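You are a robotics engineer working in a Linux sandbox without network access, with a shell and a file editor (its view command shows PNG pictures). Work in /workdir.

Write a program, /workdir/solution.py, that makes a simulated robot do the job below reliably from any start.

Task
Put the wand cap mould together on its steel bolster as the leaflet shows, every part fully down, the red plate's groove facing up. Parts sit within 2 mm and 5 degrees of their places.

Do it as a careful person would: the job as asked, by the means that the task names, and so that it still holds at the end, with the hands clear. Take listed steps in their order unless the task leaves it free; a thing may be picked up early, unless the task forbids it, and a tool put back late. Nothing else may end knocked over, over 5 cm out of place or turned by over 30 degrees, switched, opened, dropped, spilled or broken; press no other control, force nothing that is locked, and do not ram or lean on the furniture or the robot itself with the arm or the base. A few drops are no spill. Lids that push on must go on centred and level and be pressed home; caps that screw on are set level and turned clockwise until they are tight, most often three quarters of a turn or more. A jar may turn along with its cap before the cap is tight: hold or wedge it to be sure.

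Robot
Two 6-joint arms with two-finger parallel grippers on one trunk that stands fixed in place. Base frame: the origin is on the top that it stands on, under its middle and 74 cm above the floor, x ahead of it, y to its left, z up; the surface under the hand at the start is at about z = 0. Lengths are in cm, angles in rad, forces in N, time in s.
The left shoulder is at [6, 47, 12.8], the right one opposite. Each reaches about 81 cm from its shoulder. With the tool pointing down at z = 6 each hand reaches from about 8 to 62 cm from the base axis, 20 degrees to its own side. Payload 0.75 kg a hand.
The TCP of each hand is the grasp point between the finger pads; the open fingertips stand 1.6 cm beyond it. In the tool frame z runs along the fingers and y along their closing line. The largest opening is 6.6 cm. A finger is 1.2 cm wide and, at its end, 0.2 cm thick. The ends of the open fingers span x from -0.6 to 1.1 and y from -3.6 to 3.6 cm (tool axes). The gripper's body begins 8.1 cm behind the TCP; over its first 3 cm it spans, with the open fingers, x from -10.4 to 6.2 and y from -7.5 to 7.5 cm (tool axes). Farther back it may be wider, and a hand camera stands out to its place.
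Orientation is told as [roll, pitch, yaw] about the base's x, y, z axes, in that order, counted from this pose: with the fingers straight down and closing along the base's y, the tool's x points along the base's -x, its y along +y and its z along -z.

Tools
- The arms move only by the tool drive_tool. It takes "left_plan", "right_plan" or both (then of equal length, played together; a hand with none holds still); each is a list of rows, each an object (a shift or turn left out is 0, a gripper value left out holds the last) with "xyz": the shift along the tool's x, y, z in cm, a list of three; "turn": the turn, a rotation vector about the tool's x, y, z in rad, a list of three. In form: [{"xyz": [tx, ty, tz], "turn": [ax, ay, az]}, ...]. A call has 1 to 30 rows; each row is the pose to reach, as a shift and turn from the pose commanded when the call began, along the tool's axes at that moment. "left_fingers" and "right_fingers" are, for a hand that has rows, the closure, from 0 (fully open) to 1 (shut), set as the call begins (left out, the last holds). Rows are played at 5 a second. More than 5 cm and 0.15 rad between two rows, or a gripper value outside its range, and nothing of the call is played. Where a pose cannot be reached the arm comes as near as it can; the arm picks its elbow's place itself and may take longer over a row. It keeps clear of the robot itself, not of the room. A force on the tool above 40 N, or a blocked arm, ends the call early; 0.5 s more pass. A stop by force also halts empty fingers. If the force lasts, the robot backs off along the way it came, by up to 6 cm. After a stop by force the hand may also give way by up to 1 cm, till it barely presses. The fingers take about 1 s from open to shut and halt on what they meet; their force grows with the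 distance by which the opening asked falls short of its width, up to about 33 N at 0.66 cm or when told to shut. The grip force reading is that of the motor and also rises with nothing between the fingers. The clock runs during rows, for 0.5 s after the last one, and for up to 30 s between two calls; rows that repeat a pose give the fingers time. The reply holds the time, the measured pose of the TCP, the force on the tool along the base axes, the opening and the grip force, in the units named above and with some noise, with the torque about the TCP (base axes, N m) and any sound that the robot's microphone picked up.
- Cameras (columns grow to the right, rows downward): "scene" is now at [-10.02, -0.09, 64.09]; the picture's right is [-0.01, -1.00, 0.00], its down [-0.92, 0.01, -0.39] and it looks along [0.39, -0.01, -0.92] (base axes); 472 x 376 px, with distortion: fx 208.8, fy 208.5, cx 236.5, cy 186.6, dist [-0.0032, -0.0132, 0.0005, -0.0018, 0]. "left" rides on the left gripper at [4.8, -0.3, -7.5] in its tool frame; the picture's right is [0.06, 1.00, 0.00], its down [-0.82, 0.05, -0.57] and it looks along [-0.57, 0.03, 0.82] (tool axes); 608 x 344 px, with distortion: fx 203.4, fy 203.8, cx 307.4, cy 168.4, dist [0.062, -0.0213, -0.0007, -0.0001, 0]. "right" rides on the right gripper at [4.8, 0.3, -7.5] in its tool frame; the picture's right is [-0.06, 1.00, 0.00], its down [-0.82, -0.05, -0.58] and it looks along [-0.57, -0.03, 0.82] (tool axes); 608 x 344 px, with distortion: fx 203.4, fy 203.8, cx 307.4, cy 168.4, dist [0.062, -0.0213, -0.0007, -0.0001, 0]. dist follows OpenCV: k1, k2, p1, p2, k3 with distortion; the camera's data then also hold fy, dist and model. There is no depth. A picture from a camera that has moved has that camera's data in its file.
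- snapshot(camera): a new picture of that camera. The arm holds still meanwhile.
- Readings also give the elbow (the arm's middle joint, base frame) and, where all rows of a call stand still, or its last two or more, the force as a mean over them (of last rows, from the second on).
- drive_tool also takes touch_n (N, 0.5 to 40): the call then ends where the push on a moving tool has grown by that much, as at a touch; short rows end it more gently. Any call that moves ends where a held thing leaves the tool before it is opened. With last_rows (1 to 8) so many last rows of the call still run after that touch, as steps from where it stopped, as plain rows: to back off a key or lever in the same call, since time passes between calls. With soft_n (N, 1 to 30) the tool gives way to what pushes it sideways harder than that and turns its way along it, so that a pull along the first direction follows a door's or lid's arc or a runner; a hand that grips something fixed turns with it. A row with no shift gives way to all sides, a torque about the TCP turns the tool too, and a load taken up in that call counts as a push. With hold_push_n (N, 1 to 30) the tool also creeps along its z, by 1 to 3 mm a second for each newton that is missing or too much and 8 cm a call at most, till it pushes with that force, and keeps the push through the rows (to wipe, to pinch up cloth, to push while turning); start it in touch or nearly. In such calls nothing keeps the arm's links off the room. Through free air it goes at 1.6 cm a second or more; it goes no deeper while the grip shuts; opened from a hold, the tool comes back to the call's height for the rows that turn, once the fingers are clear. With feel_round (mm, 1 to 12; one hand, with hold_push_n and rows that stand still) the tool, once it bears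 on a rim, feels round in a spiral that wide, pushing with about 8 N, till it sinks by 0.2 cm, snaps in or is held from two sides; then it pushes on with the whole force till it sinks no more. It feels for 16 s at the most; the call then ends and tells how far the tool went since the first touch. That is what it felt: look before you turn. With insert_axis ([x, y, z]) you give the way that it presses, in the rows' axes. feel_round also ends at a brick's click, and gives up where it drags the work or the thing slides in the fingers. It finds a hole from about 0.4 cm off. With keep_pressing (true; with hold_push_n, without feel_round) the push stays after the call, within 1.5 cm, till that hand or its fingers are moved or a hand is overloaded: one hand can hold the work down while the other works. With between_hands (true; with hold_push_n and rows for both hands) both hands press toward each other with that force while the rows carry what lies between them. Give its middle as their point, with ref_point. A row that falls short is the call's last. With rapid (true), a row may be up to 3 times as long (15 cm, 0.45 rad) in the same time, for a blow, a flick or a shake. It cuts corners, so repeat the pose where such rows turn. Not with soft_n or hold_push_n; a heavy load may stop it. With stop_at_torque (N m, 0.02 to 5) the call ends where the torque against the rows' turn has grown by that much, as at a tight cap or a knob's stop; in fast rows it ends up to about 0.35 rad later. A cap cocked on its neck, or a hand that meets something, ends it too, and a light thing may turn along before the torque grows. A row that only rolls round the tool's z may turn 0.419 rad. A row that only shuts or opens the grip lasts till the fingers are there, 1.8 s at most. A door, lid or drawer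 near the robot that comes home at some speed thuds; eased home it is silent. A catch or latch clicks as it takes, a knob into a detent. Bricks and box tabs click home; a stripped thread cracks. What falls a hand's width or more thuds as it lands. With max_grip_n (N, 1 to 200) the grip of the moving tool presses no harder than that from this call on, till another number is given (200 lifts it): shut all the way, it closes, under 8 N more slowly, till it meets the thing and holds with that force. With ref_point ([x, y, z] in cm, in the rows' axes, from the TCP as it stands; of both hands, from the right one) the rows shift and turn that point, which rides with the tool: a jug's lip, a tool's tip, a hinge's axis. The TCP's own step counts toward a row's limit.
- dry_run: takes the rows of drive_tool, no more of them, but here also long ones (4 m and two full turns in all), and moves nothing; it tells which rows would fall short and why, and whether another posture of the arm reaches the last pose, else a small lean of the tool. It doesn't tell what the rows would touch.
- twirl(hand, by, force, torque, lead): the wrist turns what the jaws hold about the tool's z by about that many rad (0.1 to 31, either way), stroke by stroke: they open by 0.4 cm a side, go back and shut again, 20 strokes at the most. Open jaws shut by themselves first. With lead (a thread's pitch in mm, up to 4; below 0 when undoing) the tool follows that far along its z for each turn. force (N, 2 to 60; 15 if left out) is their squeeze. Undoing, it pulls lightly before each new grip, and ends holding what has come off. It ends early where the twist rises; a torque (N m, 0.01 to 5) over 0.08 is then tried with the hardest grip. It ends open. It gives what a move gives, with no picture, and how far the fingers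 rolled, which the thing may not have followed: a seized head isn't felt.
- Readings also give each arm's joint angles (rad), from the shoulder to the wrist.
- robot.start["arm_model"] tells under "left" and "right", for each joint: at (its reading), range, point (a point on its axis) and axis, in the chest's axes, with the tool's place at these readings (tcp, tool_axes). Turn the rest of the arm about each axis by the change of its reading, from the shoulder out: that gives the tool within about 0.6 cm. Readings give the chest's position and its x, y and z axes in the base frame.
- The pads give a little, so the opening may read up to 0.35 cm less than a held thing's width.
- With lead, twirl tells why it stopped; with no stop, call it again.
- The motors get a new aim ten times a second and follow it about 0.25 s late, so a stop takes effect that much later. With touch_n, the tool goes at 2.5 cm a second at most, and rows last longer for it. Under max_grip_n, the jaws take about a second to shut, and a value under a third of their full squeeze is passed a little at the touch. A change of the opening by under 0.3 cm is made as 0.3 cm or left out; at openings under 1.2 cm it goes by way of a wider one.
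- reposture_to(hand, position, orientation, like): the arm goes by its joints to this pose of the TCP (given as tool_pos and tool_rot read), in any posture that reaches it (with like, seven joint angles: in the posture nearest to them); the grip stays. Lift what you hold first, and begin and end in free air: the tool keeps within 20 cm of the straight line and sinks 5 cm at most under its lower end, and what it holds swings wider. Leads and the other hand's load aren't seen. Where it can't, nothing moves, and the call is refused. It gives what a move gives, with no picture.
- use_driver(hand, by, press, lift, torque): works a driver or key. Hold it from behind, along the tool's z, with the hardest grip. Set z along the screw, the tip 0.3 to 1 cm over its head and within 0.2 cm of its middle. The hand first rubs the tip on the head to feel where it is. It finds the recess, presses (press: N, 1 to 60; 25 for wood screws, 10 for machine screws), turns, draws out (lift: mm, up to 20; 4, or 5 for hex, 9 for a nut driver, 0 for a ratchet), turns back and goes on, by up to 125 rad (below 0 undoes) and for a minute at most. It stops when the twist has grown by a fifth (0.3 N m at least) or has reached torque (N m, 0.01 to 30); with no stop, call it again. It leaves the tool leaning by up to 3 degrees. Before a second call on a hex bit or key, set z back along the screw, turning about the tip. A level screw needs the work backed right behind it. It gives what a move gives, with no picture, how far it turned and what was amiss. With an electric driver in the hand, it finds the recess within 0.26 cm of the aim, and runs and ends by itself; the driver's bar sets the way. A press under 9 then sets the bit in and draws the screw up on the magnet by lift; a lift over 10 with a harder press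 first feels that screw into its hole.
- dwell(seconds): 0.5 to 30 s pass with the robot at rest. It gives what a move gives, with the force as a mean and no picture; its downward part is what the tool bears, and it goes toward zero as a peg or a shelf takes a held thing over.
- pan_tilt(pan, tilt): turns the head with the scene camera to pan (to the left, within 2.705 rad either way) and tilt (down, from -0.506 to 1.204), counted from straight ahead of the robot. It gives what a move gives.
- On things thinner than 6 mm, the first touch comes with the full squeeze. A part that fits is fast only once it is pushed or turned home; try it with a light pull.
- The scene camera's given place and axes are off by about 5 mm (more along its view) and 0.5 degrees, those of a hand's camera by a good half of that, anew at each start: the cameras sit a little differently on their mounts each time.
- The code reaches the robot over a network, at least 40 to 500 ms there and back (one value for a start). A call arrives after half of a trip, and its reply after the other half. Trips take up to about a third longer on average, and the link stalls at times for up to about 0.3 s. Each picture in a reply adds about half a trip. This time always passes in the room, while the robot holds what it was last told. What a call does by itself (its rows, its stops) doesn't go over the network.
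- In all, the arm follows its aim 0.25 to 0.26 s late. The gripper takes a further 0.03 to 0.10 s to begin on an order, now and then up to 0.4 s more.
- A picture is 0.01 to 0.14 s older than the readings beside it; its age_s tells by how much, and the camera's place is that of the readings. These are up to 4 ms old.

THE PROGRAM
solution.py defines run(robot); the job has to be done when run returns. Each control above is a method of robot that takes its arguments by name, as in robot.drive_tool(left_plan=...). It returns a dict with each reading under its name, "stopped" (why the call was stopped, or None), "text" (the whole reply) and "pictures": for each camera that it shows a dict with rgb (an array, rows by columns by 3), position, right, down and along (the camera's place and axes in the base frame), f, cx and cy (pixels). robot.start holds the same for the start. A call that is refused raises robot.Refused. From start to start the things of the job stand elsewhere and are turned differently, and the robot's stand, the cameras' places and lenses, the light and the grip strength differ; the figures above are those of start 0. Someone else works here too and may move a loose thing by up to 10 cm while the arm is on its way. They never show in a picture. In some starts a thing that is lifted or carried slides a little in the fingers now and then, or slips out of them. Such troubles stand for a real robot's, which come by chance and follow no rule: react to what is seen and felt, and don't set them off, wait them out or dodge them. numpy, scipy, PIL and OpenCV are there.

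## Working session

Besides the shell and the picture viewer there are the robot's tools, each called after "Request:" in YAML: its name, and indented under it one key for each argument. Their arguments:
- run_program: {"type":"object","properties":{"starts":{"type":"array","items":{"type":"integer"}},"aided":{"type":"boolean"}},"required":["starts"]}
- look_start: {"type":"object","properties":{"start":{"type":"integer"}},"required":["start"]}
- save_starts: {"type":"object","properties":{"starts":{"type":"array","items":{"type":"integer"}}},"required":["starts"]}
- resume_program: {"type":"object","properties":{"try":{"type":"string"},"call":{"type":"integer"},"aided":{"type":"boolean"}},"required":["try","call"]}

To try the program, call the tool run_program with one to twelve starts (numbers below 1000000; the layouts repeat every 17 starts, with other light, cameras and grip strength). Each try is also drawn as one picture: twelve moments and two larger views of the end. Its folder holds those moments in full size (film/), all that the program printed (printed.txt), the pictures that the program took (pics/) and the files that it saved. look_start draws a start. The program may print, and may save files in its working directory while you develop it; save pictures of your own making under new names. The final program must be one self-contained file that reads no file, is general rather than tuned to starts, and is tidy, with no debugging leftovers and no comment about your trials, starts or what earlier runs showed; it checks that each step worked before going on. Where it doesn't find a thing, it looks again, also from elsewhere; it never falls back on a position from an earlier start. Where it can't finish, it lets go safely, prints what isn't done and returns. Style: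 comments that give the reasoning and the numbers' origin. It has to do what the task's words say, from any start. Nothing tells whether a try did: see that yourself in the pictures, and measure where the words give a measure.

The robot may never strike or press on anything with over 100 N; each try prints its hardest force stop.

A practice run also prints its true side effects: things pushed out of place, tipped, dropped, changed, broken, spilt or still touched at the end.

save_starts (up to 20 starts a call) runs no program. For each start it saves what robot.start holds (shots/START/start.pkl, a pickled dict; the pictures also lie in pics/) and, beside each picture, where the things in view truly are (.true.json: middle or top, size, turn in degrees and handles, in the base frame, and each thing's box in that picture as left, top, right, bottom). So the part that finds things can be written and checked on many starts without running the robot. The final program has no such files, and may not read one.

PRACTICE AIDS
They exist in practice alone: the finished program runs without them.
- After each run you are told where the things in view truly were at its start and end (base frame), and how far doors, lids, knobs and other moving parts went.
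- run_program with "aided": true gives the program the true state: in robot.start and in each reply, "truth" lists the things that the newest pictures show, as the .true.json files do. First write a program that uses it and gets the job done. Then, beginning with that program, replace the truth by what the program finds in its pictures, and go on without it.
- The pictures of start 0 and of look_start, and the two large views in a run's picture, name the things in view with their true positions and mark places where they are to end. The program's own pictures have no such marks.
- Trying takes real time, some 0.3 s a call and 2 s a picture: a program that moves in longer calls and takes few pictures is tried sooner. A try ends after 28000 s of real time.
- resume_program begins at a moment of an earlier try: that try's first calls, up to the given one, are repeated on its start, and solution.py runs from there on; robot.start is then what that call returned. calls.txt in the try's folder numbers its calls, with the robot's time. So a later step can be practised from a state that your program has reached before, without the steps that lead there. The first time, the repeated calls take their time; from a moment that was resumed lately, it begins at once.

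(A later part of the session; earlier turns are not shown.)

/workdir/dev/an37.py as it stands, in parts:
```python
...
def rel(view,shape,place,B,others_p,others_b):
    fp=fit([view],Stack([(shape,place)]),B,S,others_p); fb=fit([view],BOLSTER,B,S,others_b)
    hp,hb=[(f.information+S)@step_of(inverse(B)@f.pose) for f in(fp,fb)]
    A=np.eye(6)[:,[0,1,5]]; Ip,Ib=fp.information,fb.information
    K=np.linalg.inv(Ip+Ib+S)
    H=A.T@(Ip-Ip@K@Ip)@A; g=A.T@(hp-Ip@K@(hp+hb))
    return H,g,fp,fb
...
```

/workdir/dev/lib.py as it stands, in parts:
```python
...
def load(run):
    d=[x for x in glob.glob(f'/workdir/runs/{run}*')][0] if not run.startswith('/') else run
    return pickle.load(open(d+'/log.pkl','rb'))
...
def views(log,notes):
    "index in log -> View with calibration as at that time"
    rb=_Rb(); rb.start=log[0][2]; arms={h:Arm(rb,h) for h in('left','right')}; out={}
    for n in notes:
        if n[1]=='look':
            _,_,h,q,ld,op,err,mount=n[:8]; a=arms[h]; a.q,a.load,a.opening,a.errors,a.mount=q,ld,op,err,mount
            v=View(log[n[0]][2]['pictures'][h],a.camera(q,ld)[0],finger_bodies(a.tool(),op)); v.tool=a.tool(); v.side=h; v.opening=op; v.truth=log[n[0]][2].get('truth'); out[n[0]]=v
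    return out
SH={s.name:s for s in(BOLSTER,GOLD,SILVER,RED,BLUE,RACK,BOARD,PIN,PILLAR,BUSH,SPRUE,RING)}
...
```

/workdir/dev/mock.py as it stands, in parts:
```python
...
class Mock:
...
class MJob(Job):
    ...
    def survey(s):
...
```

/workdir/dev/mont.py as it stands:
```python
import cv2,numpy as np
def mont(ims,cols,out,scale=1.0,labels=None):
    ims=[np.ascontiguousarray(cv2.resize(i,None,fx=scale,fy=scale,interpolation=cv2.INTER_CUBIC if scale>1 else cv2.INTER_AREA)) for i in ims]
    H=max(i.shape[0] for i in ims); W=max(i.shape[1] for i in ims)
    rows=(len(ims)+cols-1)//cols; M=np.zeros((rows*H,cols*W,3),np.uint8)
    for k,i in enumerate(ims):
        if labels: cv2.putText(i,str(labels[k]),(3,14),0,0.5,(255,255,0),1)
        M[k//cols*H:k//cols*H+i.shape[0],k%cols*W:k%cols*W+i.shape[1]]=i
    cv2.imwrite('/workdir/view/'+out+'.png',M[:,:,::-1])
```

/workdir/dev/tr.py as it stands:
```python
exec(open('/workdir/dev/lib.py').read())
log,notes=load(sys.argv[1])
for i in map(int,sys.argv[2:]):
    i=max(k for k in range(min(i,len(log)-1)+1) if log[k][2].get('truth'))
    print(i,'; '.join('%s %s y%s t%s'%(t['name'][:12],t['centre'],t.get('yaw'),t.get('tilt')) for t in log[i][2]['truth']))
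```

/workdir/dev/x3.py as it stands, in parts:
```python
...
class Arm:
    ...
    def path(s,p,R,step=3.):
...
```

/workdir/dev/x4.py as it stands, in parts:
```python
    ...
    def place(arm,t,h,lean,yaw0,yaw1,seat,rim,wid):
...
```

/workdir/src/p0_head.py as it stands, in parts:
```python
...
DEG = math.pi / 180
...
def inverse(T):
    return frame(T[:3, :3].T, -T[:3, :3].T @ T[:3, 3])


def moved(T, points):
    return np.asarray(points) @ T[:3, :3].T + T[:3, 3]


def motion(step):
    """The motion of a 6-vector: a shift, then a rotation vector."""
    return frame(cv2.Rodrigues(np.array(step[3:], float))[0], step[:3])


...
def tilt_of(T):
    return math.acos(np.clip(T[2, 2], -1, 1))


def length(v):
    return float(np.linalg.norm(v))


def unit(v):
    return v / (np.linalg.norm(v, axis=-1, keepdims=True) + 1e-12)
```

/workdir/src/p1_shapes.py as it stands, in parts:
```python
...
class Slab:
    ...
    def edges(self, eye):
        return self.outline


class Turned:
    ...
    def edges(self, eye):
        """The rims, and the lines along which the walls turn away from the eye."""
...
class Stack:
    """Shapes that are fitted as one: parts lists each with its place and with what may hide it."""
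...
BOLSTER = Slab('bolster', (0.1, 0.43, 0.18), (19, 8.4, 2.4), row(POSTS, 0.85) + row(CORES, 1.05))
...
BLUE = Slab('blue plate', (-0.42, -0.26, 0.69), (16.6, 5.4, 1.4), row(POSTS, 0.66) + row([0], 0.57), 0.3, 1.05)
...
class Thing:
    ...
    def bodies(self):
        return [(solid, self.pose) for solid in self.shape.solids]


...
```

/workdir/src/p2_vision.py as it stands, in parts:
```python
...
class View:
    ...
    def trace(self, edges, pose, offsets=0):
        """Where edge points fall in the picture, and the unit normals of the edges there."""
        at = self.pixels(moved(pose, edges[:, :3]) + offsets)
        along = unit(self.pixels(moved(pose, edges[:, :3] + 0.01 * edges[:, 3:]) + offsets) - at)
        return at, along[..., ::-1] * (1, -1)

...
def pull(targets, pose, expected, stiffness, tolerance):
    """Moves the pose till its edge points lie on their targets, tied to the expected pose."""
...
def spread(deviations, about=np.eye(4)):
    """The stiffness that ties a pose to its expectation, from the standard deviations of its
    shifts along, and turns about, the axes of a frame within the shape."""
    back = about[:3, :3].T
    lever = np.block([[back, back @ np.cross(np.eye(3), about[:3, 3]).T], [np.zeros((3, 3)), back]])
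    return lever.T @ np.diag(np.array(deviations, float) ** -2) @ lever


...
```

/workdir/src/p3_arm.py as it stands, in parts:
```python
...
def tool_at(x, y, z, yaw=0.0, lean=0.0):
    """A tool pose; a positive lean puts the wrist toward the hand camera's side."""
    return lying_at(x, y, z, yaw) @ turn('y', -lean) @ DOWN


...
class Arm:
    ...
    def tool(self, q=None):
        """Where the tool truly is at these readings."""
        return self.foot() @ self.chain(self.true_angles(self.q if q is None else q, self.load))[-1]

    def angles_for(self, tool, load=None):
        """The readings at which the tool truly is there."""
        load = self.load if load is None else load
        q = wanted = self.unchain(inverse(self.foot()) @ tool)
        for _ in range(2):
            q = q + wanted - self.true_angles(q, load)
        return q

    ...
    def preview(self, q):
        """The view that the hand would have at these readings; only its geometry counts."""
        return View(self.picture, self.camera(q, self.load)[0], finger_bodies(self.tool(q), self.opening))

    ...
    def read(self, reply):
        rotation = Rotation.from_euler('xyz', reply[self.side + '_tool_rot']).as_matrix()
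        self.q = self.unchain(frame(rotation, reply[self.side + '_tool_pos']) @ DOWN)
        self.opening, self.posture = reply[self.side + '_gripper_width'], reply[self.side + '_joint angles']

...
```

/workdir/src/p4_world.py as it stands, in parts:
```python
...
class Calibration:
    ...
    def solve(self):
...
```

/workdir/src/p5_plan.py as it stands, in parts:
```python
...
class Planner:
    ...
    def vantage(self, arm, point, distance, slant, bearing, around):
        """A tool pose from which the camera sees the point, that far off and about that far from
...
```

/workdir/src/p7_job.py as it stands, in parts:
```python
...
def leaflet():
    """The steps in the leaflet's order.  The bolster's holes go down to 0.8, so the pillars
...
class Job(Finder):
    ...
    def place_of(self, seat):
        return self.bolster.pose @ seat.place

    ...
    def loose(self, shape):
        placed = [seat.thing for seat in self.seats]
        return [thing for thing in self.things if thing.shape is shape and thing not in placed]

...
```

```bash
cd /workdir && export OMP_NUM_THREADS=1; cat > dev/an38.py <<'EOF'
__name__='x'
exec(open('/workdir/dev/an37.py').read())
for run in sys.argv[1:]:
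    log,notes=load(run); V=views(log,notes); seats=leaflet(); print(run)
    plates=[x for x in seats if not x.shape.round]
    for k,seat in enumerate(plates):
        low=[n for n in notes if n[1]=='lowered' and n[2]==seat.shape.name][-1]; last=low[0]
        nxt=[n for n in notes if n[1]=='lowered' and n[2]==plates[k+1].shape.name][0][0] if k<3 else 1e9
        m=[n for n in notes if n[1]=='fit' and n[2]=='mould' and n[0]<last][-1]; B=m[4]@inverse(motion(m[6])); aim=m[6][:2]
        bel=(inverse(B)@[n for n in notes if n[1]=='fit' and n[2]=='grip' and n[0]==last][-1][4])[:3,3]-(0,0,seat.place[2,3])
        HH,gg=np.zeros((3,3)),np.zeros(3); c=0
        for i in [n[0] for n in notes if n[1]=='fit' and n[2]=='mould' and last<n[0]<nxt]:
            v=V[i]; pl=[(s,B@x.place) for x in plates[:k+1] for s in x.shape.solids]
            held=[n for n in notes if n[1]=='fit' and n[2]=='grip' and n[0]<=i and n[0]>i-5 and v.opening<6]
            car=[(s,v.tool@inverse(V[held[-1][0]].tool)@held[-1][4]) for s in SH[held[-1][3]].solids] if held else []
            top=[(s,B@x.place) for x in (seats[-2:] if k==3 else seats[:6]) for s in x.shape.solids if [n for n in notes if n[1]=='lowered' and n[2]==x.shape.name][-1][0]<i]
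            H,g,fp,fb=rel(v,seat.shape,seat.place,B,car+top,pl+car+top); HH+=H; gg+=g; c+=1
        d=np.linalg.solve(HH,gg)
        print('  %-12s %s n=%d'%(seat.shape.name,V[last].side,c),'true',d[:2].round(2),'sd',np.sqrt(np.diag(np.linalg.inv(HH)))[:2].round(2),'aim',aim.round(2),'believed',bel.round(2),' err(no aim)',(d[:2]-bel[:2]).round(2),' err(aim)',(d[:2]-bel[:2]+aim).round(2))
EOF
python dev/an38.py 018_start34 018_start35 018_start39 018_start41 018_start44 018_start46
```

```text
018_start34
  gold plate   left n=2 true [-0.03  0.  ] sd [0.02 0.01] aim [-0.03  0.02] believed [-0.11  0.03  0.12]  err(no aim) [ 0.08 -0.03]  err(aim) [ 0.05 -0.01]
  silver plate right n=10 true [ 0.   -0.06] sd [0.01 0.01] aim [0.02 0.02] believed [-0.16 -0.07  0.13]  err(no aim) [0.16 0.01]  err(aim) [0.18 0.02]
  red plate    left n=2 true [0.09 0.05] sd [0.02 0.02] aim [-0.01  0.05] believed [ 0.1   0.14 -0.  ]  err(no aim) [-0.01 -0.1 ]  err(aim) [-0.02 -0.04]
  blue plate   left n=9 true [0.02 0.08] sd [0.02 0.01] aim [-0.01 -0.  ] believed [0.11 0.17 0.23]  err(no aim) [-0.08 -0.09]  err(aim) [-0.1  -0.09]
018_start35
  gold plate   left n=2 true [ 0.05 -0.01] sd [0.02 0.01] aim [0.07 0.05] believed [0.13 0.01 0.06]  err(no aim) [-0.08 -0.01]  err(aim) [-0.01  0.04]
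  silver plate left n=10 true [ 0.08 -0.02] sd [0.01 0.01] aim [0.17 0.07] believed [ 0.25 -0.05  0.03]  err(no aim) [-0.17  0.03]  err(aim) [-0.   0.1]
  red plate    left n=2 true [ 0.16 -0.  ] sd [0.02 0.02] aim [0.12 0.08] believed [0.17 0.03 0.02]  err(no aim) [-0.01 -0.03]  err(aim) [0.12 0.06]
  blue plate   left n=8 true [ 0.16 -0.03] sd [0.02 0.01] aim [0.12 0.07] believed [0.25 0.   0.07]  err(no aim) [-0.09 -0.04]  err(aim) [0.03 0.03]
018_start39
  gold plate   left n=2 true [0.02 0.05] sd [0.02 0.01] aim [0.06 0.06] believed [0.06 0.14 0.22]  err(no aim) [-0.03 -0.09]  err(aim) [ 0.03 -0.02]
  silver plate left n=10 true [-0.06  0.14] sd [0.01 0.01] aim [0.04 0.09] believed [0.05 0.22 0.11]  err(no aim) [-0.11 -0.08]  err(aim) [-0.06  0.01]
  red plate    left n=2 true [-0.02  0.17] sd [0.02 0.02] aim [0.01 0.07] believed [-0.11  0.24  0.04]  err(no aim) [ 0.09 -0.07]  err(aim) [0.1 0. ]
  blue plate   left n=7 true [0.02 0.11] sd [0.02 0.01] aim [0.03 0.07] believed [-0.02  0.25 -0.01]  err(no aim) [ 0.04 -0.14]  err(aim) [ 0.07 -0.07]
018_start41
  gold plate   left n=2 true [ 0.02 -0.06] sd [0.02 0.01] aim [0.03 0.02] believed [ 0.14 -0.03  0.23]  err(no aim) [-0.12 -0.03]  err(aim) [-0.09 -0.02]
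  silver plate left n=10 true [-0.04 -0.07] sd [0.01 0.01] aim [ 0.04 -0.03] believed [ 0.1  -0.11  0.06]  err(no aim) [-0.14  0.05]  err(aim) [-0.1   0.01]
  red plate    left n=2 true [0.01 0.01] sd [0.02 0.02] aim [-0.06  0.12] believed [-0.03  0.04  0.  ]  err(no aim) [ 0.04 -0.03]  err(aim) [-0.01  0.09]
  blue plate   left n=9 true [0.07 0.01] sd [0.01 0.01] aim [0.03 0.03] believed [ 0.14 -0.04  0.06]  err(no aim) [-0.07  0.06]  err(aim) [-0.04  0.09]
018_start44
  gold plate   left n=2 true [-0.07 -0.01] sd [0.02 0.01] aim [-0.01  0.04] believed [-0.08  0.05  0.13]  err(no aim) [ 0.01 -0.06]  err(aim) [ 0.   -0.02]
  silver plate left n=10 true [-0.13 -0.01] sd [0.01 0.01] aim [0.02 0.02] believed [-0.07  0.02 -0.01]  err(no aim) [-0.07 -0.03]  err(aim) [-0.04 -0.01]
  red plate    left n=2 true [-0.18  0.02] sd [0.02 0.02] aim [-0.13  0.1 ] believed [-0.21  0.1   0.21]  err(no aim) [ 0.04 -0.07]  err(aim) [-0.09  0.03]
  blue plate   left n=7 true [0.01 0.  ] sd [0.02 0.01] aim [0.01 0.03] believed [-0.07  0.02  0.05]  err(no aim) [ 0.09 -0.02]  err(aim) [0.1  0.01]
018_start46
  gold plate   left n=2 true [-0.03 -0.04] sd [0.02 0.01] aim [ 0.1 -0. ] believed [ 0.14 -0.04  0.21]  err(no aim) [-0.17 -0.  ]  err(aim) [-0.07 -0.01]
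  silver plate left n=12 true [ 0.05 -0.07] sd [0.01 0.01] aim [0.16 0.01] believed [ 0.24 -0.09  0.21]  err(no aim) [-0.19  0.02]  err(aim) [-0.03  0.03]
  red plate    left n=2 true [-0.02 -0.04] sd [0.02 0.02] aim [0.08 0.09] believed [ 0.01 -0.02  0.36]  err(no aim) [-0.03 -0.02]  err(aim) [0.05 0.07]
  blue plate   left n=7 true [-0.08 -0.09] sd [0.02 0.01] aim [0.14 0.04] believed [ 0.06 -0.06  0.21]  err(no aim) [-0.14 -0.03]  err(aim) [0.01 0.01]
```

```bash
cd /workdir && export OMP_NUM_THREADS=1; cat > dev/odd.py <<'EOF'
# prints what was unusual in runs
exec(open('/workdir/dev/lib.py').read())
def f6(x): return str(np.r_[x[:3].round(2),(x[3:]/DEG).round(1)])
for run in sys.argv[1:]:
  for d in sorted(glob.glob(f'/workdir/runs/{run}*')):
    if not os.path.exists(d+'/log.pkl'): continue
    log,notes=load(d); print('==',os.path.basename(d),len(log)); prev=None; seatn=0
    for k,n in enumerate(notes):
        if n[1]=='trouble': print(n[0],'TROUBLE',n[2][:110])
        if n[1]=='fit':
            kind,name,pose,sup,step=n[2:7]
            if kind=='grip' and (sup<0.55 or np.abs(step[3:]).max()>2.5*DEG or np.abs(step[:3]).max()>0.25): print(n[0],'grip',name,'%.2f'%sup,f6(step))
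            if kind=='mould' and (sup<0.65 or np.abs(step[:3]).max()>0.25 or np.abs(step[3:]).max()>0.8*DEG): print(n[0],'mould','%.2f'%sup,f6(step),n[7])
            if kind=='pre' and (n[7]<0.68 or length(step[:3])>0.9): print(n[0],'pre',name,'%.2f merit %.2f'%(sup,n[7]),f6(step))
            if kind=='seat' and name!='guide bush' and (sup<0.6 or np.abs(step[2])>0.3 or np.abs(step[3:5]).max()>3.5*DEG or length(step[:2])>0.25): print(n[0],'seat',name,'%.2f'%sup,f6(step),'%.2f'%n[7])
            if kind=='seat' and name=='guide bush' and (n[7][0]<0.25 or n[7][1]>0.6*n[7][0]): print(n[0],'seat bush',n[7].round(2))
        if n[1]=='lowered' and (n[3]>n[4]+0.25 or tilt_of(n[6])>3*DEG): print(n[0],'lowered',n[2],'h %.2f end %.2f tilt %.0f'%(n[3],n[4],tilt_of(n[6])/DEG),n[6][:3,3].round(2))
        if n[1]=='pressed' and (n[2]!='guide bush' or abs(n[3])>0.35): print(n[0],'pressed',n[2],'%.2f'%n[3])
        if n[1]=='reached' and (length(n[2][:2])>0.12 or abs(n[2][2])>0.2): print(n[0],'reached',n[2].round(2))
        if n[1]=='offset': print(n[0],'offset',n[2],*[np.round(x,2) for x in n[3:]])
    F=[(i,np.linalg.norm(r[h+'_ft_force'])) for i,(k,a,r) in enumerate(log) for h in('left','right') if h+'_ft_force' in r]
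    print('  max force %d: %.0f'%max(F,key=lambda x:x[1]),' views in survey',sum(n[1]=='look' and n[0]<[m[0] for m in notes if m[1]=='plan'][0] for n in notes) if any(m[1]=='plan' for m in notes) else '-')
EOF
python dev/odd.py 018
```

```text
== 018_start34 855
294 lowered core pin h 0.36 end 0.10 tilt 1 [-0.1  -0.18  0.38]
613 TROUBLE the left arm was stopped: stopped in row 6 (left hand): the held thing left the tool; the commanded pose is no
696 lowered sprue bush h 0.90 end 0.18 tilt 2 [-0.25 -0.    0.9 ]
703 mould 0.77 [-0.15  0.11  0.25 -0.    0.2   0.4 ] 96
735 TROUBLE the right arm was stopped: stopped in row 11 (right hand): the held thing left the tool; the commanded pose is
809 pre locating ring 0.68 merit 0.91 [ 0.56  0.31 -0.93  1.6  -9.6   0.1 ]
830 grip locating ring 0.48 [-0.08  0.03  0.04 -0.3   0.4   0.1 ]
  max force 275: 32  views in survey 60
== 018_start35 786
239 pre core pin 0.38 merit 0.43 [ 0.01 -0.35  0.27 -0.6  -0.   -0.  ]
239 TROUBLE the core pin is not where it was
453 TROUBLE the left arm was stopped: stopped in row 8 (left hand): the held thing left the tool; the commanded pose is no
531 grip guide bush 0.80 [-0.07  0.01  0.1   0.1   8.    0.  ]
776 seat locating ring 0.75 [ 0.06 -0.04  0.2   5.2   0.6   0.  ] 0.97
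  max force 484: 27  views in survey 73
== 018_start39 730
130 lowered guide pillar h 1.60 end 0.10 tilt 2 [-0.15 -0.36  1.71]
222 grip core pin 0.46 [ 0.17 -0.    0.02  0.    0.1   0.  ]
434 mould 0.50 [ 0.09  0.09  0.21 -0.1  -0.1   0.5 ] 83
484 mould 0.88 [-0.08  0.05  0.02 -1.4  -0.3   0.1 ] 386
524 mould 0.70 [-0.04  0.06  0.08 -0.9   0.    0.1 ] 158
546 mould 0.85 [-0.09  0.05 -0.01 -1.   -0.1  -0.  ] 170
606 mould 0.78 [ 0.2   0.01  0.27 -0.4  -0.    0.4 ] 82
645 mould 0.52 [-0.03 -0.05 -0.26  0.4   0.   -0.3 ] 83
702 grip locating ring 0.54 [-0.03  0.06 -0.   -0.1   0.5   0.  ]
  max force 172: 33  views in survey 57
== 018_start41 728
417 pre silver plate 0.67 merit 0.67 [-0.02  0.   -0.04  0.5   0.    0.  ]
583 grip red plate 0.95 [-0.03 -0.05  0.55 -0.1  -0.   -0.2 ]
716 seat locating ring 0.68 [ 0.21 -0.06  0.12 -1.9   5.2   0.  ] 0.95
720 seat locating ring 0.52 [ 0.16  0.01 -0.07  0.7  -0.3  -0.4 ] 0.80
723 seat locating ring 0.58 [ 0.11  0.02 -0.08  1.    1.9  -1.3 ] 0.84
  max force 135: 27  views in survey 65
== 018_start44 737
263 grip core pin 0.47 [ 0.17  0.01  0.02  0.1  -0.1   0.  ]
340 grip core pin 0.77 [ 0.11  0.01 -0.05  0.1   4.3   0.  ]
340 lowered core pin h -0.07 end 0.10 tilt 4 [-0.29 -0.2   0.03]
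600 seat red plate 0.95 [-0.3  -0.1   0.07 -1.1   0.5   0.4 ] 0.83
679 pre locating ring 0.17 merit 0.27 [-0.38  0.32 -0.23 -1.1   0.6   0.  ]
679 TROUBLE the locating ring is not where it was
699 pre locating ring 0.64 merit 0.66 [-0.01 -0.06 -0.11  1.8  -0.1   0.  ]
707 pre locating ring 0.71 merit 0.67 [-0.06 -0.01 -0.01 -1.7  -1.5  -0.  ]
  max force 479: 23  views in survey 62
== 018_start46 867
345 pre core pin 0.54 merit 0.52 [0.05 0.5  0.01 3.1  0.1  0.2 ]
345 TROUBLE the core pin is not where it was
407 pre core pin 0.47 merit 0.58 [ 0.04  0.63 -0.12  1.3   0.    0.1 ]
590 reached [ 0.04 -0.06 -0.2 ]
615 grip guide bush 0.78 [-0.13 -0.02  0.23 -0.   11.5  -0.  ]
615 lowered guide bush h 1.59 end 1.86 tilt 11 [ 0.22 -0.19  1.36]
732 mould 0.83 [ 0.08  0.09  0.28  0.2  -0.2  -0.3 ] 149
  max force 731: 28  views in survey 64
```

```bash
cd /workdir && export OMP_NUM_THREADS=1; python dev/tr.py 018_start35 0 200 239 250 | tr ';' '\n' | grep -E "core pin|^[0-9]" ; python dev/show.py 018_start35 228 262 -lower -cal -scan| cut -c1-150; echo; python dev/tr.py 018_start44 660 679 699 | tr ';' '\n' | grep -E "locat|^[0-9]"; echo; python dev/show.py 018_start46 335 420 -lower -cal -scan | cut -c1-150; python dev/show.py 018_start46 pics 339 345 399 407 615 620
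```

```text
0 mould bolste [29.3, 2.8, 1.2] y-78.0 t0
 core pin [32.6, -47.4, 2.3] y16.0 t0
 core pin [40.8, 4.4, 2.3] y48.0 t0
 core pin [15.5, -34.2, 2.3] y-44.0 t0
 core pin [21.1, -34.4, 2.3] y-180.0 t0
200 mould bolste [29.3, 2.8, 1.2] y-78.0 t0
 core pin [32.6, -47.4, 2.3] y16.0 t0
 core pin [40.8, 4.4, 2.3] y48.0 t0
 core pin [15.5, -34.2, 2.3] y-44.0 t0
 core pin [21.1, -34.4, 2.3] y-180.0 t0
239 mould bolste [29.3, 2.8, 1.2] y-78.0 t0
 core pin [32.6, -47.4, 2.3] y16.0 t0
 core pin [28.5, 6.6, 3.1] y-100.0 t0
 core pin [15.5, -34.2, 2.3] y-44.0 t0
 core pin [21.1, -34.4, 2.3] y-180.0 t0
250 mould bolste [29.3, 2.8, 1.2] y-78.0 t0
 core pin [32.6, -47.4, 2.3] y16.0 t0
 core pin [28.5, 6.6, 3.1] y-100.0 t0
 core pin [15.5, -34.2, 2.3] y-44.0 t0
 core pin [21.1, -34.4, 2.3] y-180.0 t0
228 fit grip core pin @[28.55  6.87  0.59]t1 0.77 [-0.05 -0.01  0.04  0.02  0.1   0.01]
228 lowered core pin -0.10 0.10 [1.5999999999999999] @[ 0.09  0.02 -0.15]t0
235 fit mould bolster @[29.27  3.11 -0.02]t0 0.95 [-0.05  0.02 -0.02  0.03 -0.13 -0.13] 180
235 fit seat core pin @[28.43  6.88  0.73]t1 0.80 [-0.01  0.   -0.07 -1.06 -0.18 -0.  ] 0.96
235 plan core pin left @[39.16 20.54  1.88]t95 @[-1.1   0.    2.88]t90
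239 fit pre core pin @[39.53 20.78  1.85]t95 0.38 [ 0.01 -0.35  0.27 -0.62 -0.   -0.05] 0.43
239 trouble the core pin is not where it was
243 guess core pin @[41.23 23.54  0.81]t0 0.62 0.00
243 guess core pin @[41.35 23.51  0.81]t0 0.62 0.00

660 mould bolste [32.8, 3.7, 1.2] y-89.0 t0
 locating rin [29.7, -18.9, 2.0] y-111.0 t0
679 mould bolste [32.8, 3.7, 1.2] y-89.0 t0
 locating rin [31.4, -25.3, 2.0] y-111.0 t0
699 mould bolste [32.8, 3.7, 1.2] y-89.0 t0
 locating rin [31.4, -25.3, 2.0] y-111.0 t0

342 plan core pin right @[ 20.76 -48.     1.13]t94 @[-0.73  0.    4.46]t130
345 fit pre core pin @[ 20.77 -47.5    1.09]t95 0.54 [0.05 0.5  0.01 3.14 0.11 0.25] 0.52
345 trouble the core pin is not where it was
355 guess core pin @[ 31.2  -34.95   0.58]t0 0.61 0.05
358 guess core pin @[ 31.2  -34.95   0.58]t0 0.61 0.83
361 guess core pin @[ 31.2  -34.95   0.58]t0 0.61 0.83
364 guess core pin @[ 31.2  -34.95   0.58]t0 0.61 0.83
370 guess core pin @[ 31.2  -34.95   0.58]t0 0.61 0.83
373 guess core pin @[ 31.2  -34.95   0.58]t0 0.61 0.83
376 guess core pin @[ 31.2  -34.95   0.58]t0 0.61 0.83
379 guess core pin @[ 31.2  -34.95   0.58]t0 0.61 0.83
382 guess core pin @[16.51 14.95  2.81]t0 0.62 0.05
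382 guess core pin @[ 31.2  -34.95   0.58]t0 0.61 0.83
382 guess core pin @[24.68 16.05  3.53]t0 0.61 0.05
382 guess core pin @[24.68 16.04  3.53]t0 0.61 0.05
382 guess core pin @[20.69 15.46  3.14]t0 0.59 0.05
382 guess core pin @[18.68 15.16  2.98]t0 0.57 0.05
382 guess core pin @[19.32 14.68  3.88]t95 0.57 0.06
385 guess core pin @[ 31.2  -34.95   0.58]t0 0.61 0.83
385 guess core pin @[24.68 16.05  3.53]t0 0.61 0.05
385 guess core pin @[24.68 16.04  3.53]t0 0.61 0.05
385 guess core pin @[19.32 14.68  3.88]t95 0.58 0.77
391 guess core pin @[ 31.2  -34.95   0.58]t0 0.61 0.83
391 guess core pin @[24.68 16.05  3.53]t0 0.61 0.05
391 guess core pin @[24.68 16.04  3.53]t0 0.61 0.05
391 guess core pin @[19.32 14.68  3.88]t95 0.58 0.77
394 guess core pin @[24.68 16.05  3.53]t0 0.61 0.05
394 guess core pin @[24.68 16.04  3.53]t0 0.61 0.05
394 guess core pin @[19.32 14.68  3.88]t95 0.58 0.77
397 guess core pin @[24.68 16.05  3.53]t0 0.61 0.05
397 guess core pin @[24.68 16.04  3.53]t0 0.61 0.05
397 guess core pin @[19.32 14.68  3.88]t95 0.58 0.77
400 guess core pin @[24.68 16.05  3.53]t0 0.61 0.05
400 guess core pin @[24.68 16.04  3.53]t0 0.61 0.05
400 guess core pin @[ 20.96 -48.15   1.05]t95 0.75 0.87
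400 guess core pin @[19.32 14.68  3.88]t95 0.58 0.77
403 guess core pin @[ 20.92 -48.16   1.07]t95 0.79 1.04
403 plan core pin right @[ 20.92 -48.16   1.07]t95 @[-0.84 -0.    4.55]t130
407 fit pre core pin @[ 20.8  -47.53   1.03]t95 0.47 [ 0.04  0.63 -0.12  1.33  0.05  0.11] 0.58
414 reached [ 0.06 -0.02  0.03]
415 fit pre core pin @[ 20.78 -48.06   1.02]t95 0.86 [ 0.01 -0.53 -0.   -1.32  0.05 -0.11] 0.98
```

View /workdir/view/a.png

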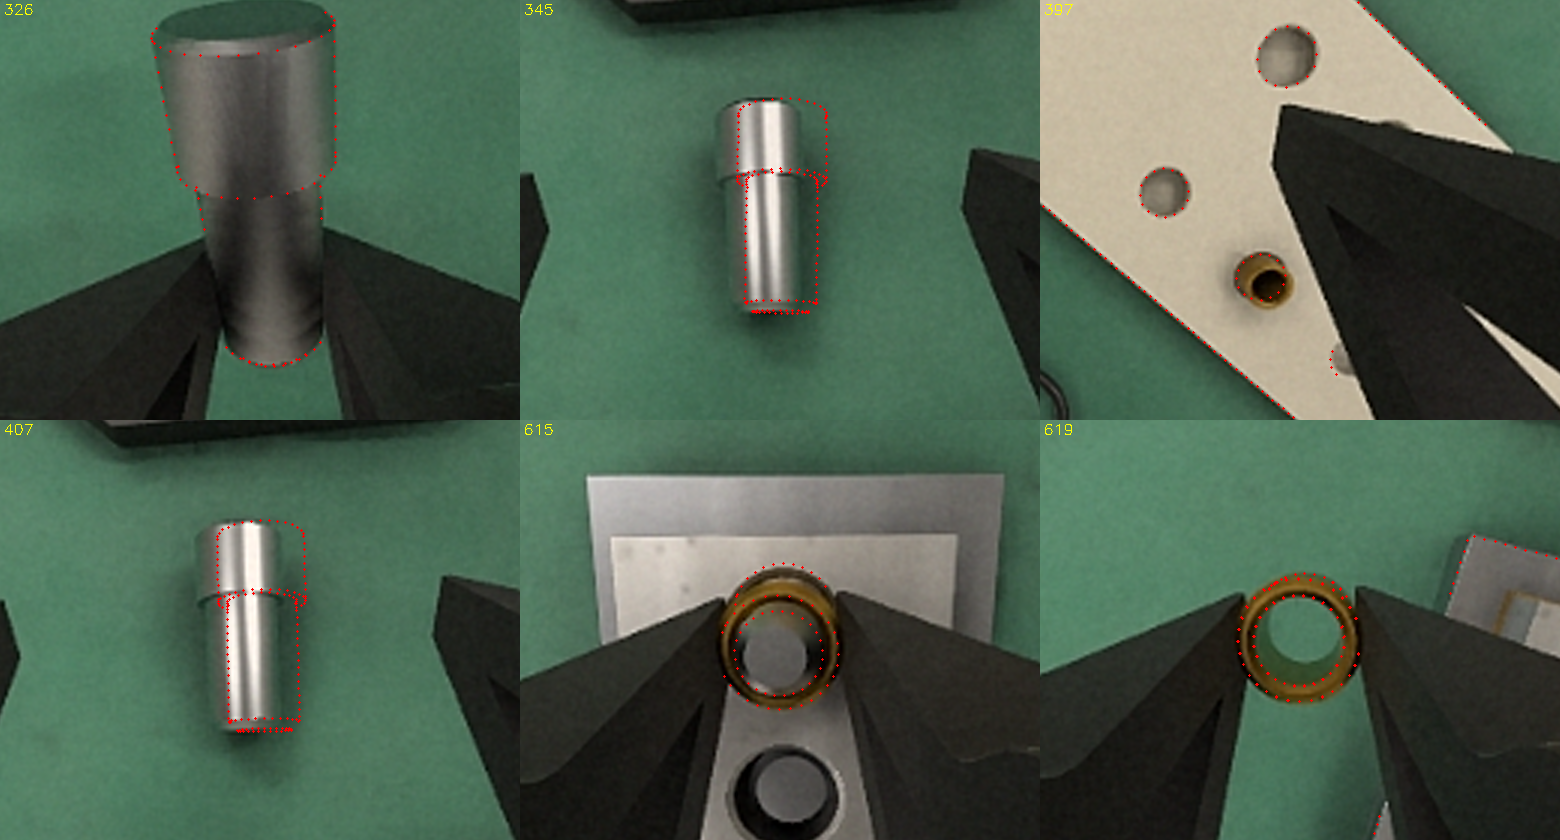

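```bash
cd /workdir && export OMP_NUM_THREADS=1; python dev/show.py 018_start39 full 434 484 606 645
```

```text
(no output)
```

View /workdir/view/a.png

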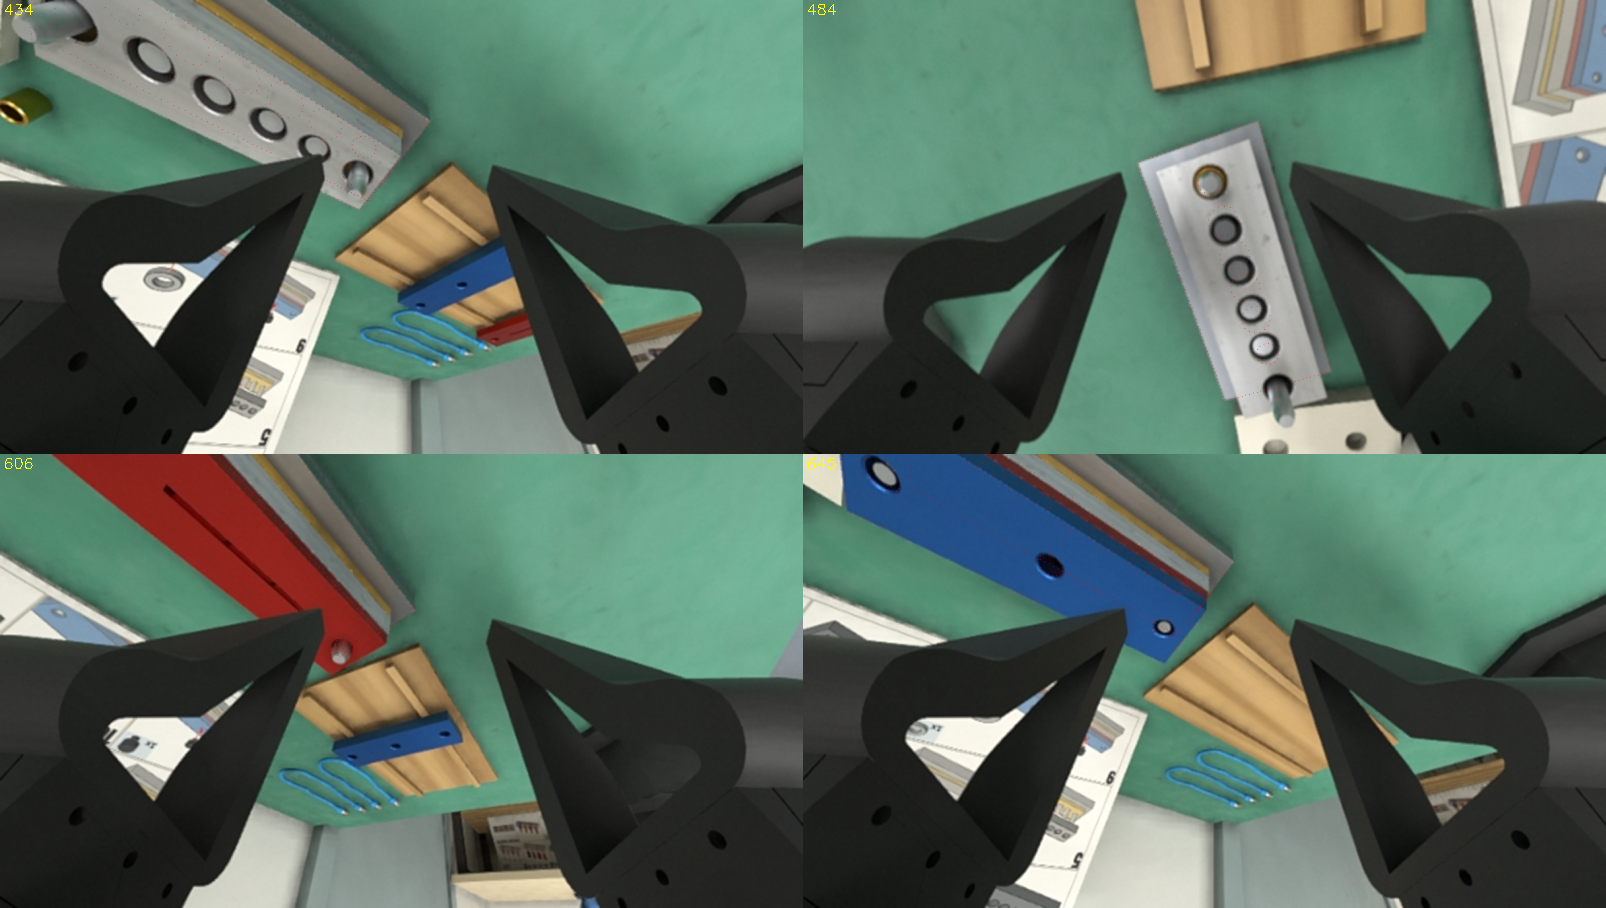

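```bash
cd /workdir && export OMP_NUM_THREADS=1; cat > dev/an39.py <<'EOF'
__name__='x'
exec(open('/workdir/dev/mock.py').read())
S=spread([0.2,0.2,0.2,0.005,0.005,0.006])
def info(view,shape,B,others):
    e=view.edges(shape,B,others)
    if len(e)<8: return np.zeros((6,6)),0
    at,n=view.trace(e,B); return pull([(view,e[:,:3],at,n,np.ones(len(e)))],B,B,S,1)[1],len(e)
for k in (0,1,7,11):
    r=Mock(k); r.counts=[]; j=MJob(r); r.arms={a.side:a for a in j.arms}; j.survey()
    for seat in j.seats[:12]:
        seat.thing=j.loose(seat.shape)[0]; seat.thing.pose=j.place_of(seat)
    seat=j.seats[11]; B=j.bolster.pose; top=moved(j.place_of(seat),(0,0,1.4))
    across=B[:2,1]*-np.sign(B[0,1]); along=across[::-1]*(1,-1)
    around=np.vstack([moved(B,BOLSTER.outer)]+[top]*12)
    for arm in j.arms[::-1][:1+(k==0)]:
      for dist,slant,skew in (18,35,0),(22,25,1),(22,25,3),(22,25,100),(20,30,3),(25,25,1):
        arm.q=arm.angles_for(tool_at(30,0,14,-1.4*arm.mirror,-0.2)); HH=np.diag([.3,.3,.03])**0*0+np.diag(np.array([.3,.3,.03])**-2); out=[]
        for sgn in 1,-1:
            t=j.vantage(arm,top,dist,slant*DEG,sgn*unit(across+skew*along),around); q=arm.angles_for(t); v=arm.preview(q); dq=np.abs(q-arm.q).max(); arm.q=q
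            Ip,a=info(v,Stack([(BLUE,seat.place)]),B,j.bodies(seat.thing)); Ib,b=info(v,BOLSTER,B,j.bodies(j.bolster))
            A=np.eye(6)[:,[0,1,5]]; H=A.T@(Ip-Ip@np.linalg.inv(Ip+Ib+S)@Ip)@A; HH+=H
            out.append('%s n=%d,%d dq=%.1f sd %s'%(moved(inverse(B),v.pose[:3,3]).round(0),a,b,dq,np.sqrt(np.diag(np.linalg.inv(HH)))[:2].round(3)))
        print(k,arm.side,dist,slant,skew,' | '.join(out))
EOF
python dev/an39.py
```

```text
0 left 18 35 0 [ -2. -10.  23.] n=143,44 dq=0.6 sd [0.046 0.031] | [ 0. 10. 23.] n=88,69 dq=0.7 sd [0.034 0.023]
0 left 22 25 1 [-8. -5. 28.] n=194,99 dq=2.4 sd [0.034 0.032] | [-6.  7. 28.] n=189,92 dq=1.5 sd [0.024 0.022]
0 left 22 25 3 [-10.  -2.  28.] n=181,100 dq=1.3 sd [0.034 0.03 ] | [ 8. -4. 28.] n=194,99 dq=1.0 sd [0.024 0.022]
0 left 22 25 100 [-10.  -2.  28.] n=181,100 dq=1.3 sd [0.034 0.03 ] | [ 8. -4. 28.] n=194,99 dq=1.0 sd [0.024 0.022]
0 left 20 30 3 [-10.  -2.  25.] n=161,100 dq=1.1 sd [0.032 0.03 ] | [ 8. -1. 26.] n=194,158 dq=1.1 sd [0.021 0.022]
0 left 25 25 1 [-6. -8. 31.] n=193,95 dq=2.1 sd [0.039 0.032] | [ 5.  2. 32.] n=194,159 dq=2.4 sd [0.027 0.023]
0 right 18 35 0 [  2. -10.  23.] n=140,44 dq=0.5 sd [0.047 0.031] | [ 7.  7. 23.] n=99,81 dq=0.7 sd [0.03  0.022]
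0 right 22 25 1 [ -2. -10.  27.] n=86,58 dq=0.2 sd [0.071 0.038] | [ 7.  8. 27.] n=135,84 dq=0.3 sd [0.035 0.024]
0 right 22 25 3 [-4.  1. 30.] n=194,159 dq=0.5 sd [0.034 0.032] | [ 7.  1. 29.] n=161,158 dq=0.8 sd [0.026 0.023]
0 right 22 25 100 [-4.  1. 30.] n=194,159 dq=0.5 sd [0.034 0.032] | [ 7.  1. 29.] n=161,158 dq=0.8 sd [0.026 0.023]
0 right 20 30 3 [-4. -0. 28.] n=194,134 dq=0.5 sd [0.047 0.032] | [10.  1. 25.] n=178,134 dq=1.3 sd [0.026 0.022]
0 right 25 25 1 [ -2. -12.  30.] n=89,62 dq=0.3 sd [0.076 0.038] | [ 8.  9. 30.] n=138,86 dq=0.4 sd [0.038 0.024]
1 left 18 35 0 [ -4. -10.  23.] n=161,43 dq=0.5 sd [0.043 0.03 ] | [ 2. 10. 23.] n=112,51 dq=0.7 sd [0.029 0.021]
1 left 22 25 1 [-9. -4. 28.] n=172,93 dq=0.9 sd [0.036 0.031] | [ 9.  0. 28.] n=194,158 dq=1.3 sd [0.023 0.022]
1 left 22 25 3 [-9. -4. 28.] n=172,93 dq=0.9 sd [0.036 0.031] | [ 9. -3. 28.] n=194,100 dq=1.0 sd [0.024 0.022]
1 left 22 25 100 [-9. -4. 28.] n=172,93 dq=0.9 sd [0.036 0.031] | [ 9. -3. 28.] n=194,100 dq=1.0 sd [0.024 0.022]
1 left 20 30 3 [-9. -3. 25.] n=150,95 dq=0.7 sd [0.034 0.031] | [ 8.  0. 26.] n=194,157 dq=1.1 sd [0.022 0.022]
1 left 25 25 1 [-8. -7. 31.] n=194,100 dq=2.0 sd [0.038 0.033] | [-3.  7. 32.] n=194,77 dq=1.1 sd [0.029 0.023]
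7 left 18 35 0 [ -2. -10.  23.] n=145,44 dq=0.5 sd [0.046 0.031] | [-6.  7. 23.] n=99,80 dq=0.7 sd [0.03  0.022]
7 left 22 25 1 [-10.  -3.  27.] n=194,101 dq=1.5 sd [0.033 0.029] | [ 4.  1. 30.] n=194,158 dq=1.9 sd [0.024 0.021]
7 left 22 25 3 [-10.  -3.  27.] n=194,101 dq=1.5 sd [0.033 0.029] | [ 4.  1. 30.] n=194,158 dq=1.9 sd [0.024 0.021]
7 left 22 25 100 [-10.  -3.  27.] n=194,101 dq=1.5 sd [0.033 0.029] | [ 4.  1. 30.] n=194,158 dq=1.9 sd [0.024 0.021]
7 left 20 30 3 [-10.  -2.  25.] n=162,100 dq=1.0 sd [0.032 0.03 ] | [ 4.  1. 28.] n=194,134 dq=1.4 sd [0.027 0.022]
7 left 25 25 1 [-7. -9. 30.] n=127,84 dq=0.4 sd [0.048 0.034] | [-8.  9. 30.] n=137,84 dq=0.9 sd [0.032 0.023]
11 left 18 35 0 [-6. -9. 23.] n=175,58 dq=0.8 sd [0.033 0.031] | [-3.  9. 23.] n=78,77 dq=0.6 sd [0.026 0.02 ]
11 left 22 25 1 [-9. -5. 28.] n=165,88 dq=0.7 sd [0.038 0.032] | [-5.  4. 29.] n=174,94 dq=0.2 sd [0.027 0.022]
11 left 22 25 3 [-9. -5. 28.] n=165,88 dq=0.7 sd [0.038 0.032] | [-5.  4. 29.] n=174,94 dq=0.2 sd [0.027 0.022]
11 left 22 25 100 [-9. -5. 28.] n=165,88 dq=0.7 sd [0.038 0.032] | [-9. -5. 28.] n=165,88 dq=0.0 sd [0.027 0.022]
11 left 20 30 3 [-10.  -1.  25.] n=165,137 dq=0.9 sd [0.031 0.03 ] | [-10.  -1.  25.] n=165,137 dq=0.0 sd [0.022 0.021]
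11 left 25 25 1 [-10.  -6.  30.] n=171,94 dq=0.7 sd [0.039 0.032] | [-6.  5. 32.] n=188,98 dq=0.3 sd [0.028 0.023]
```

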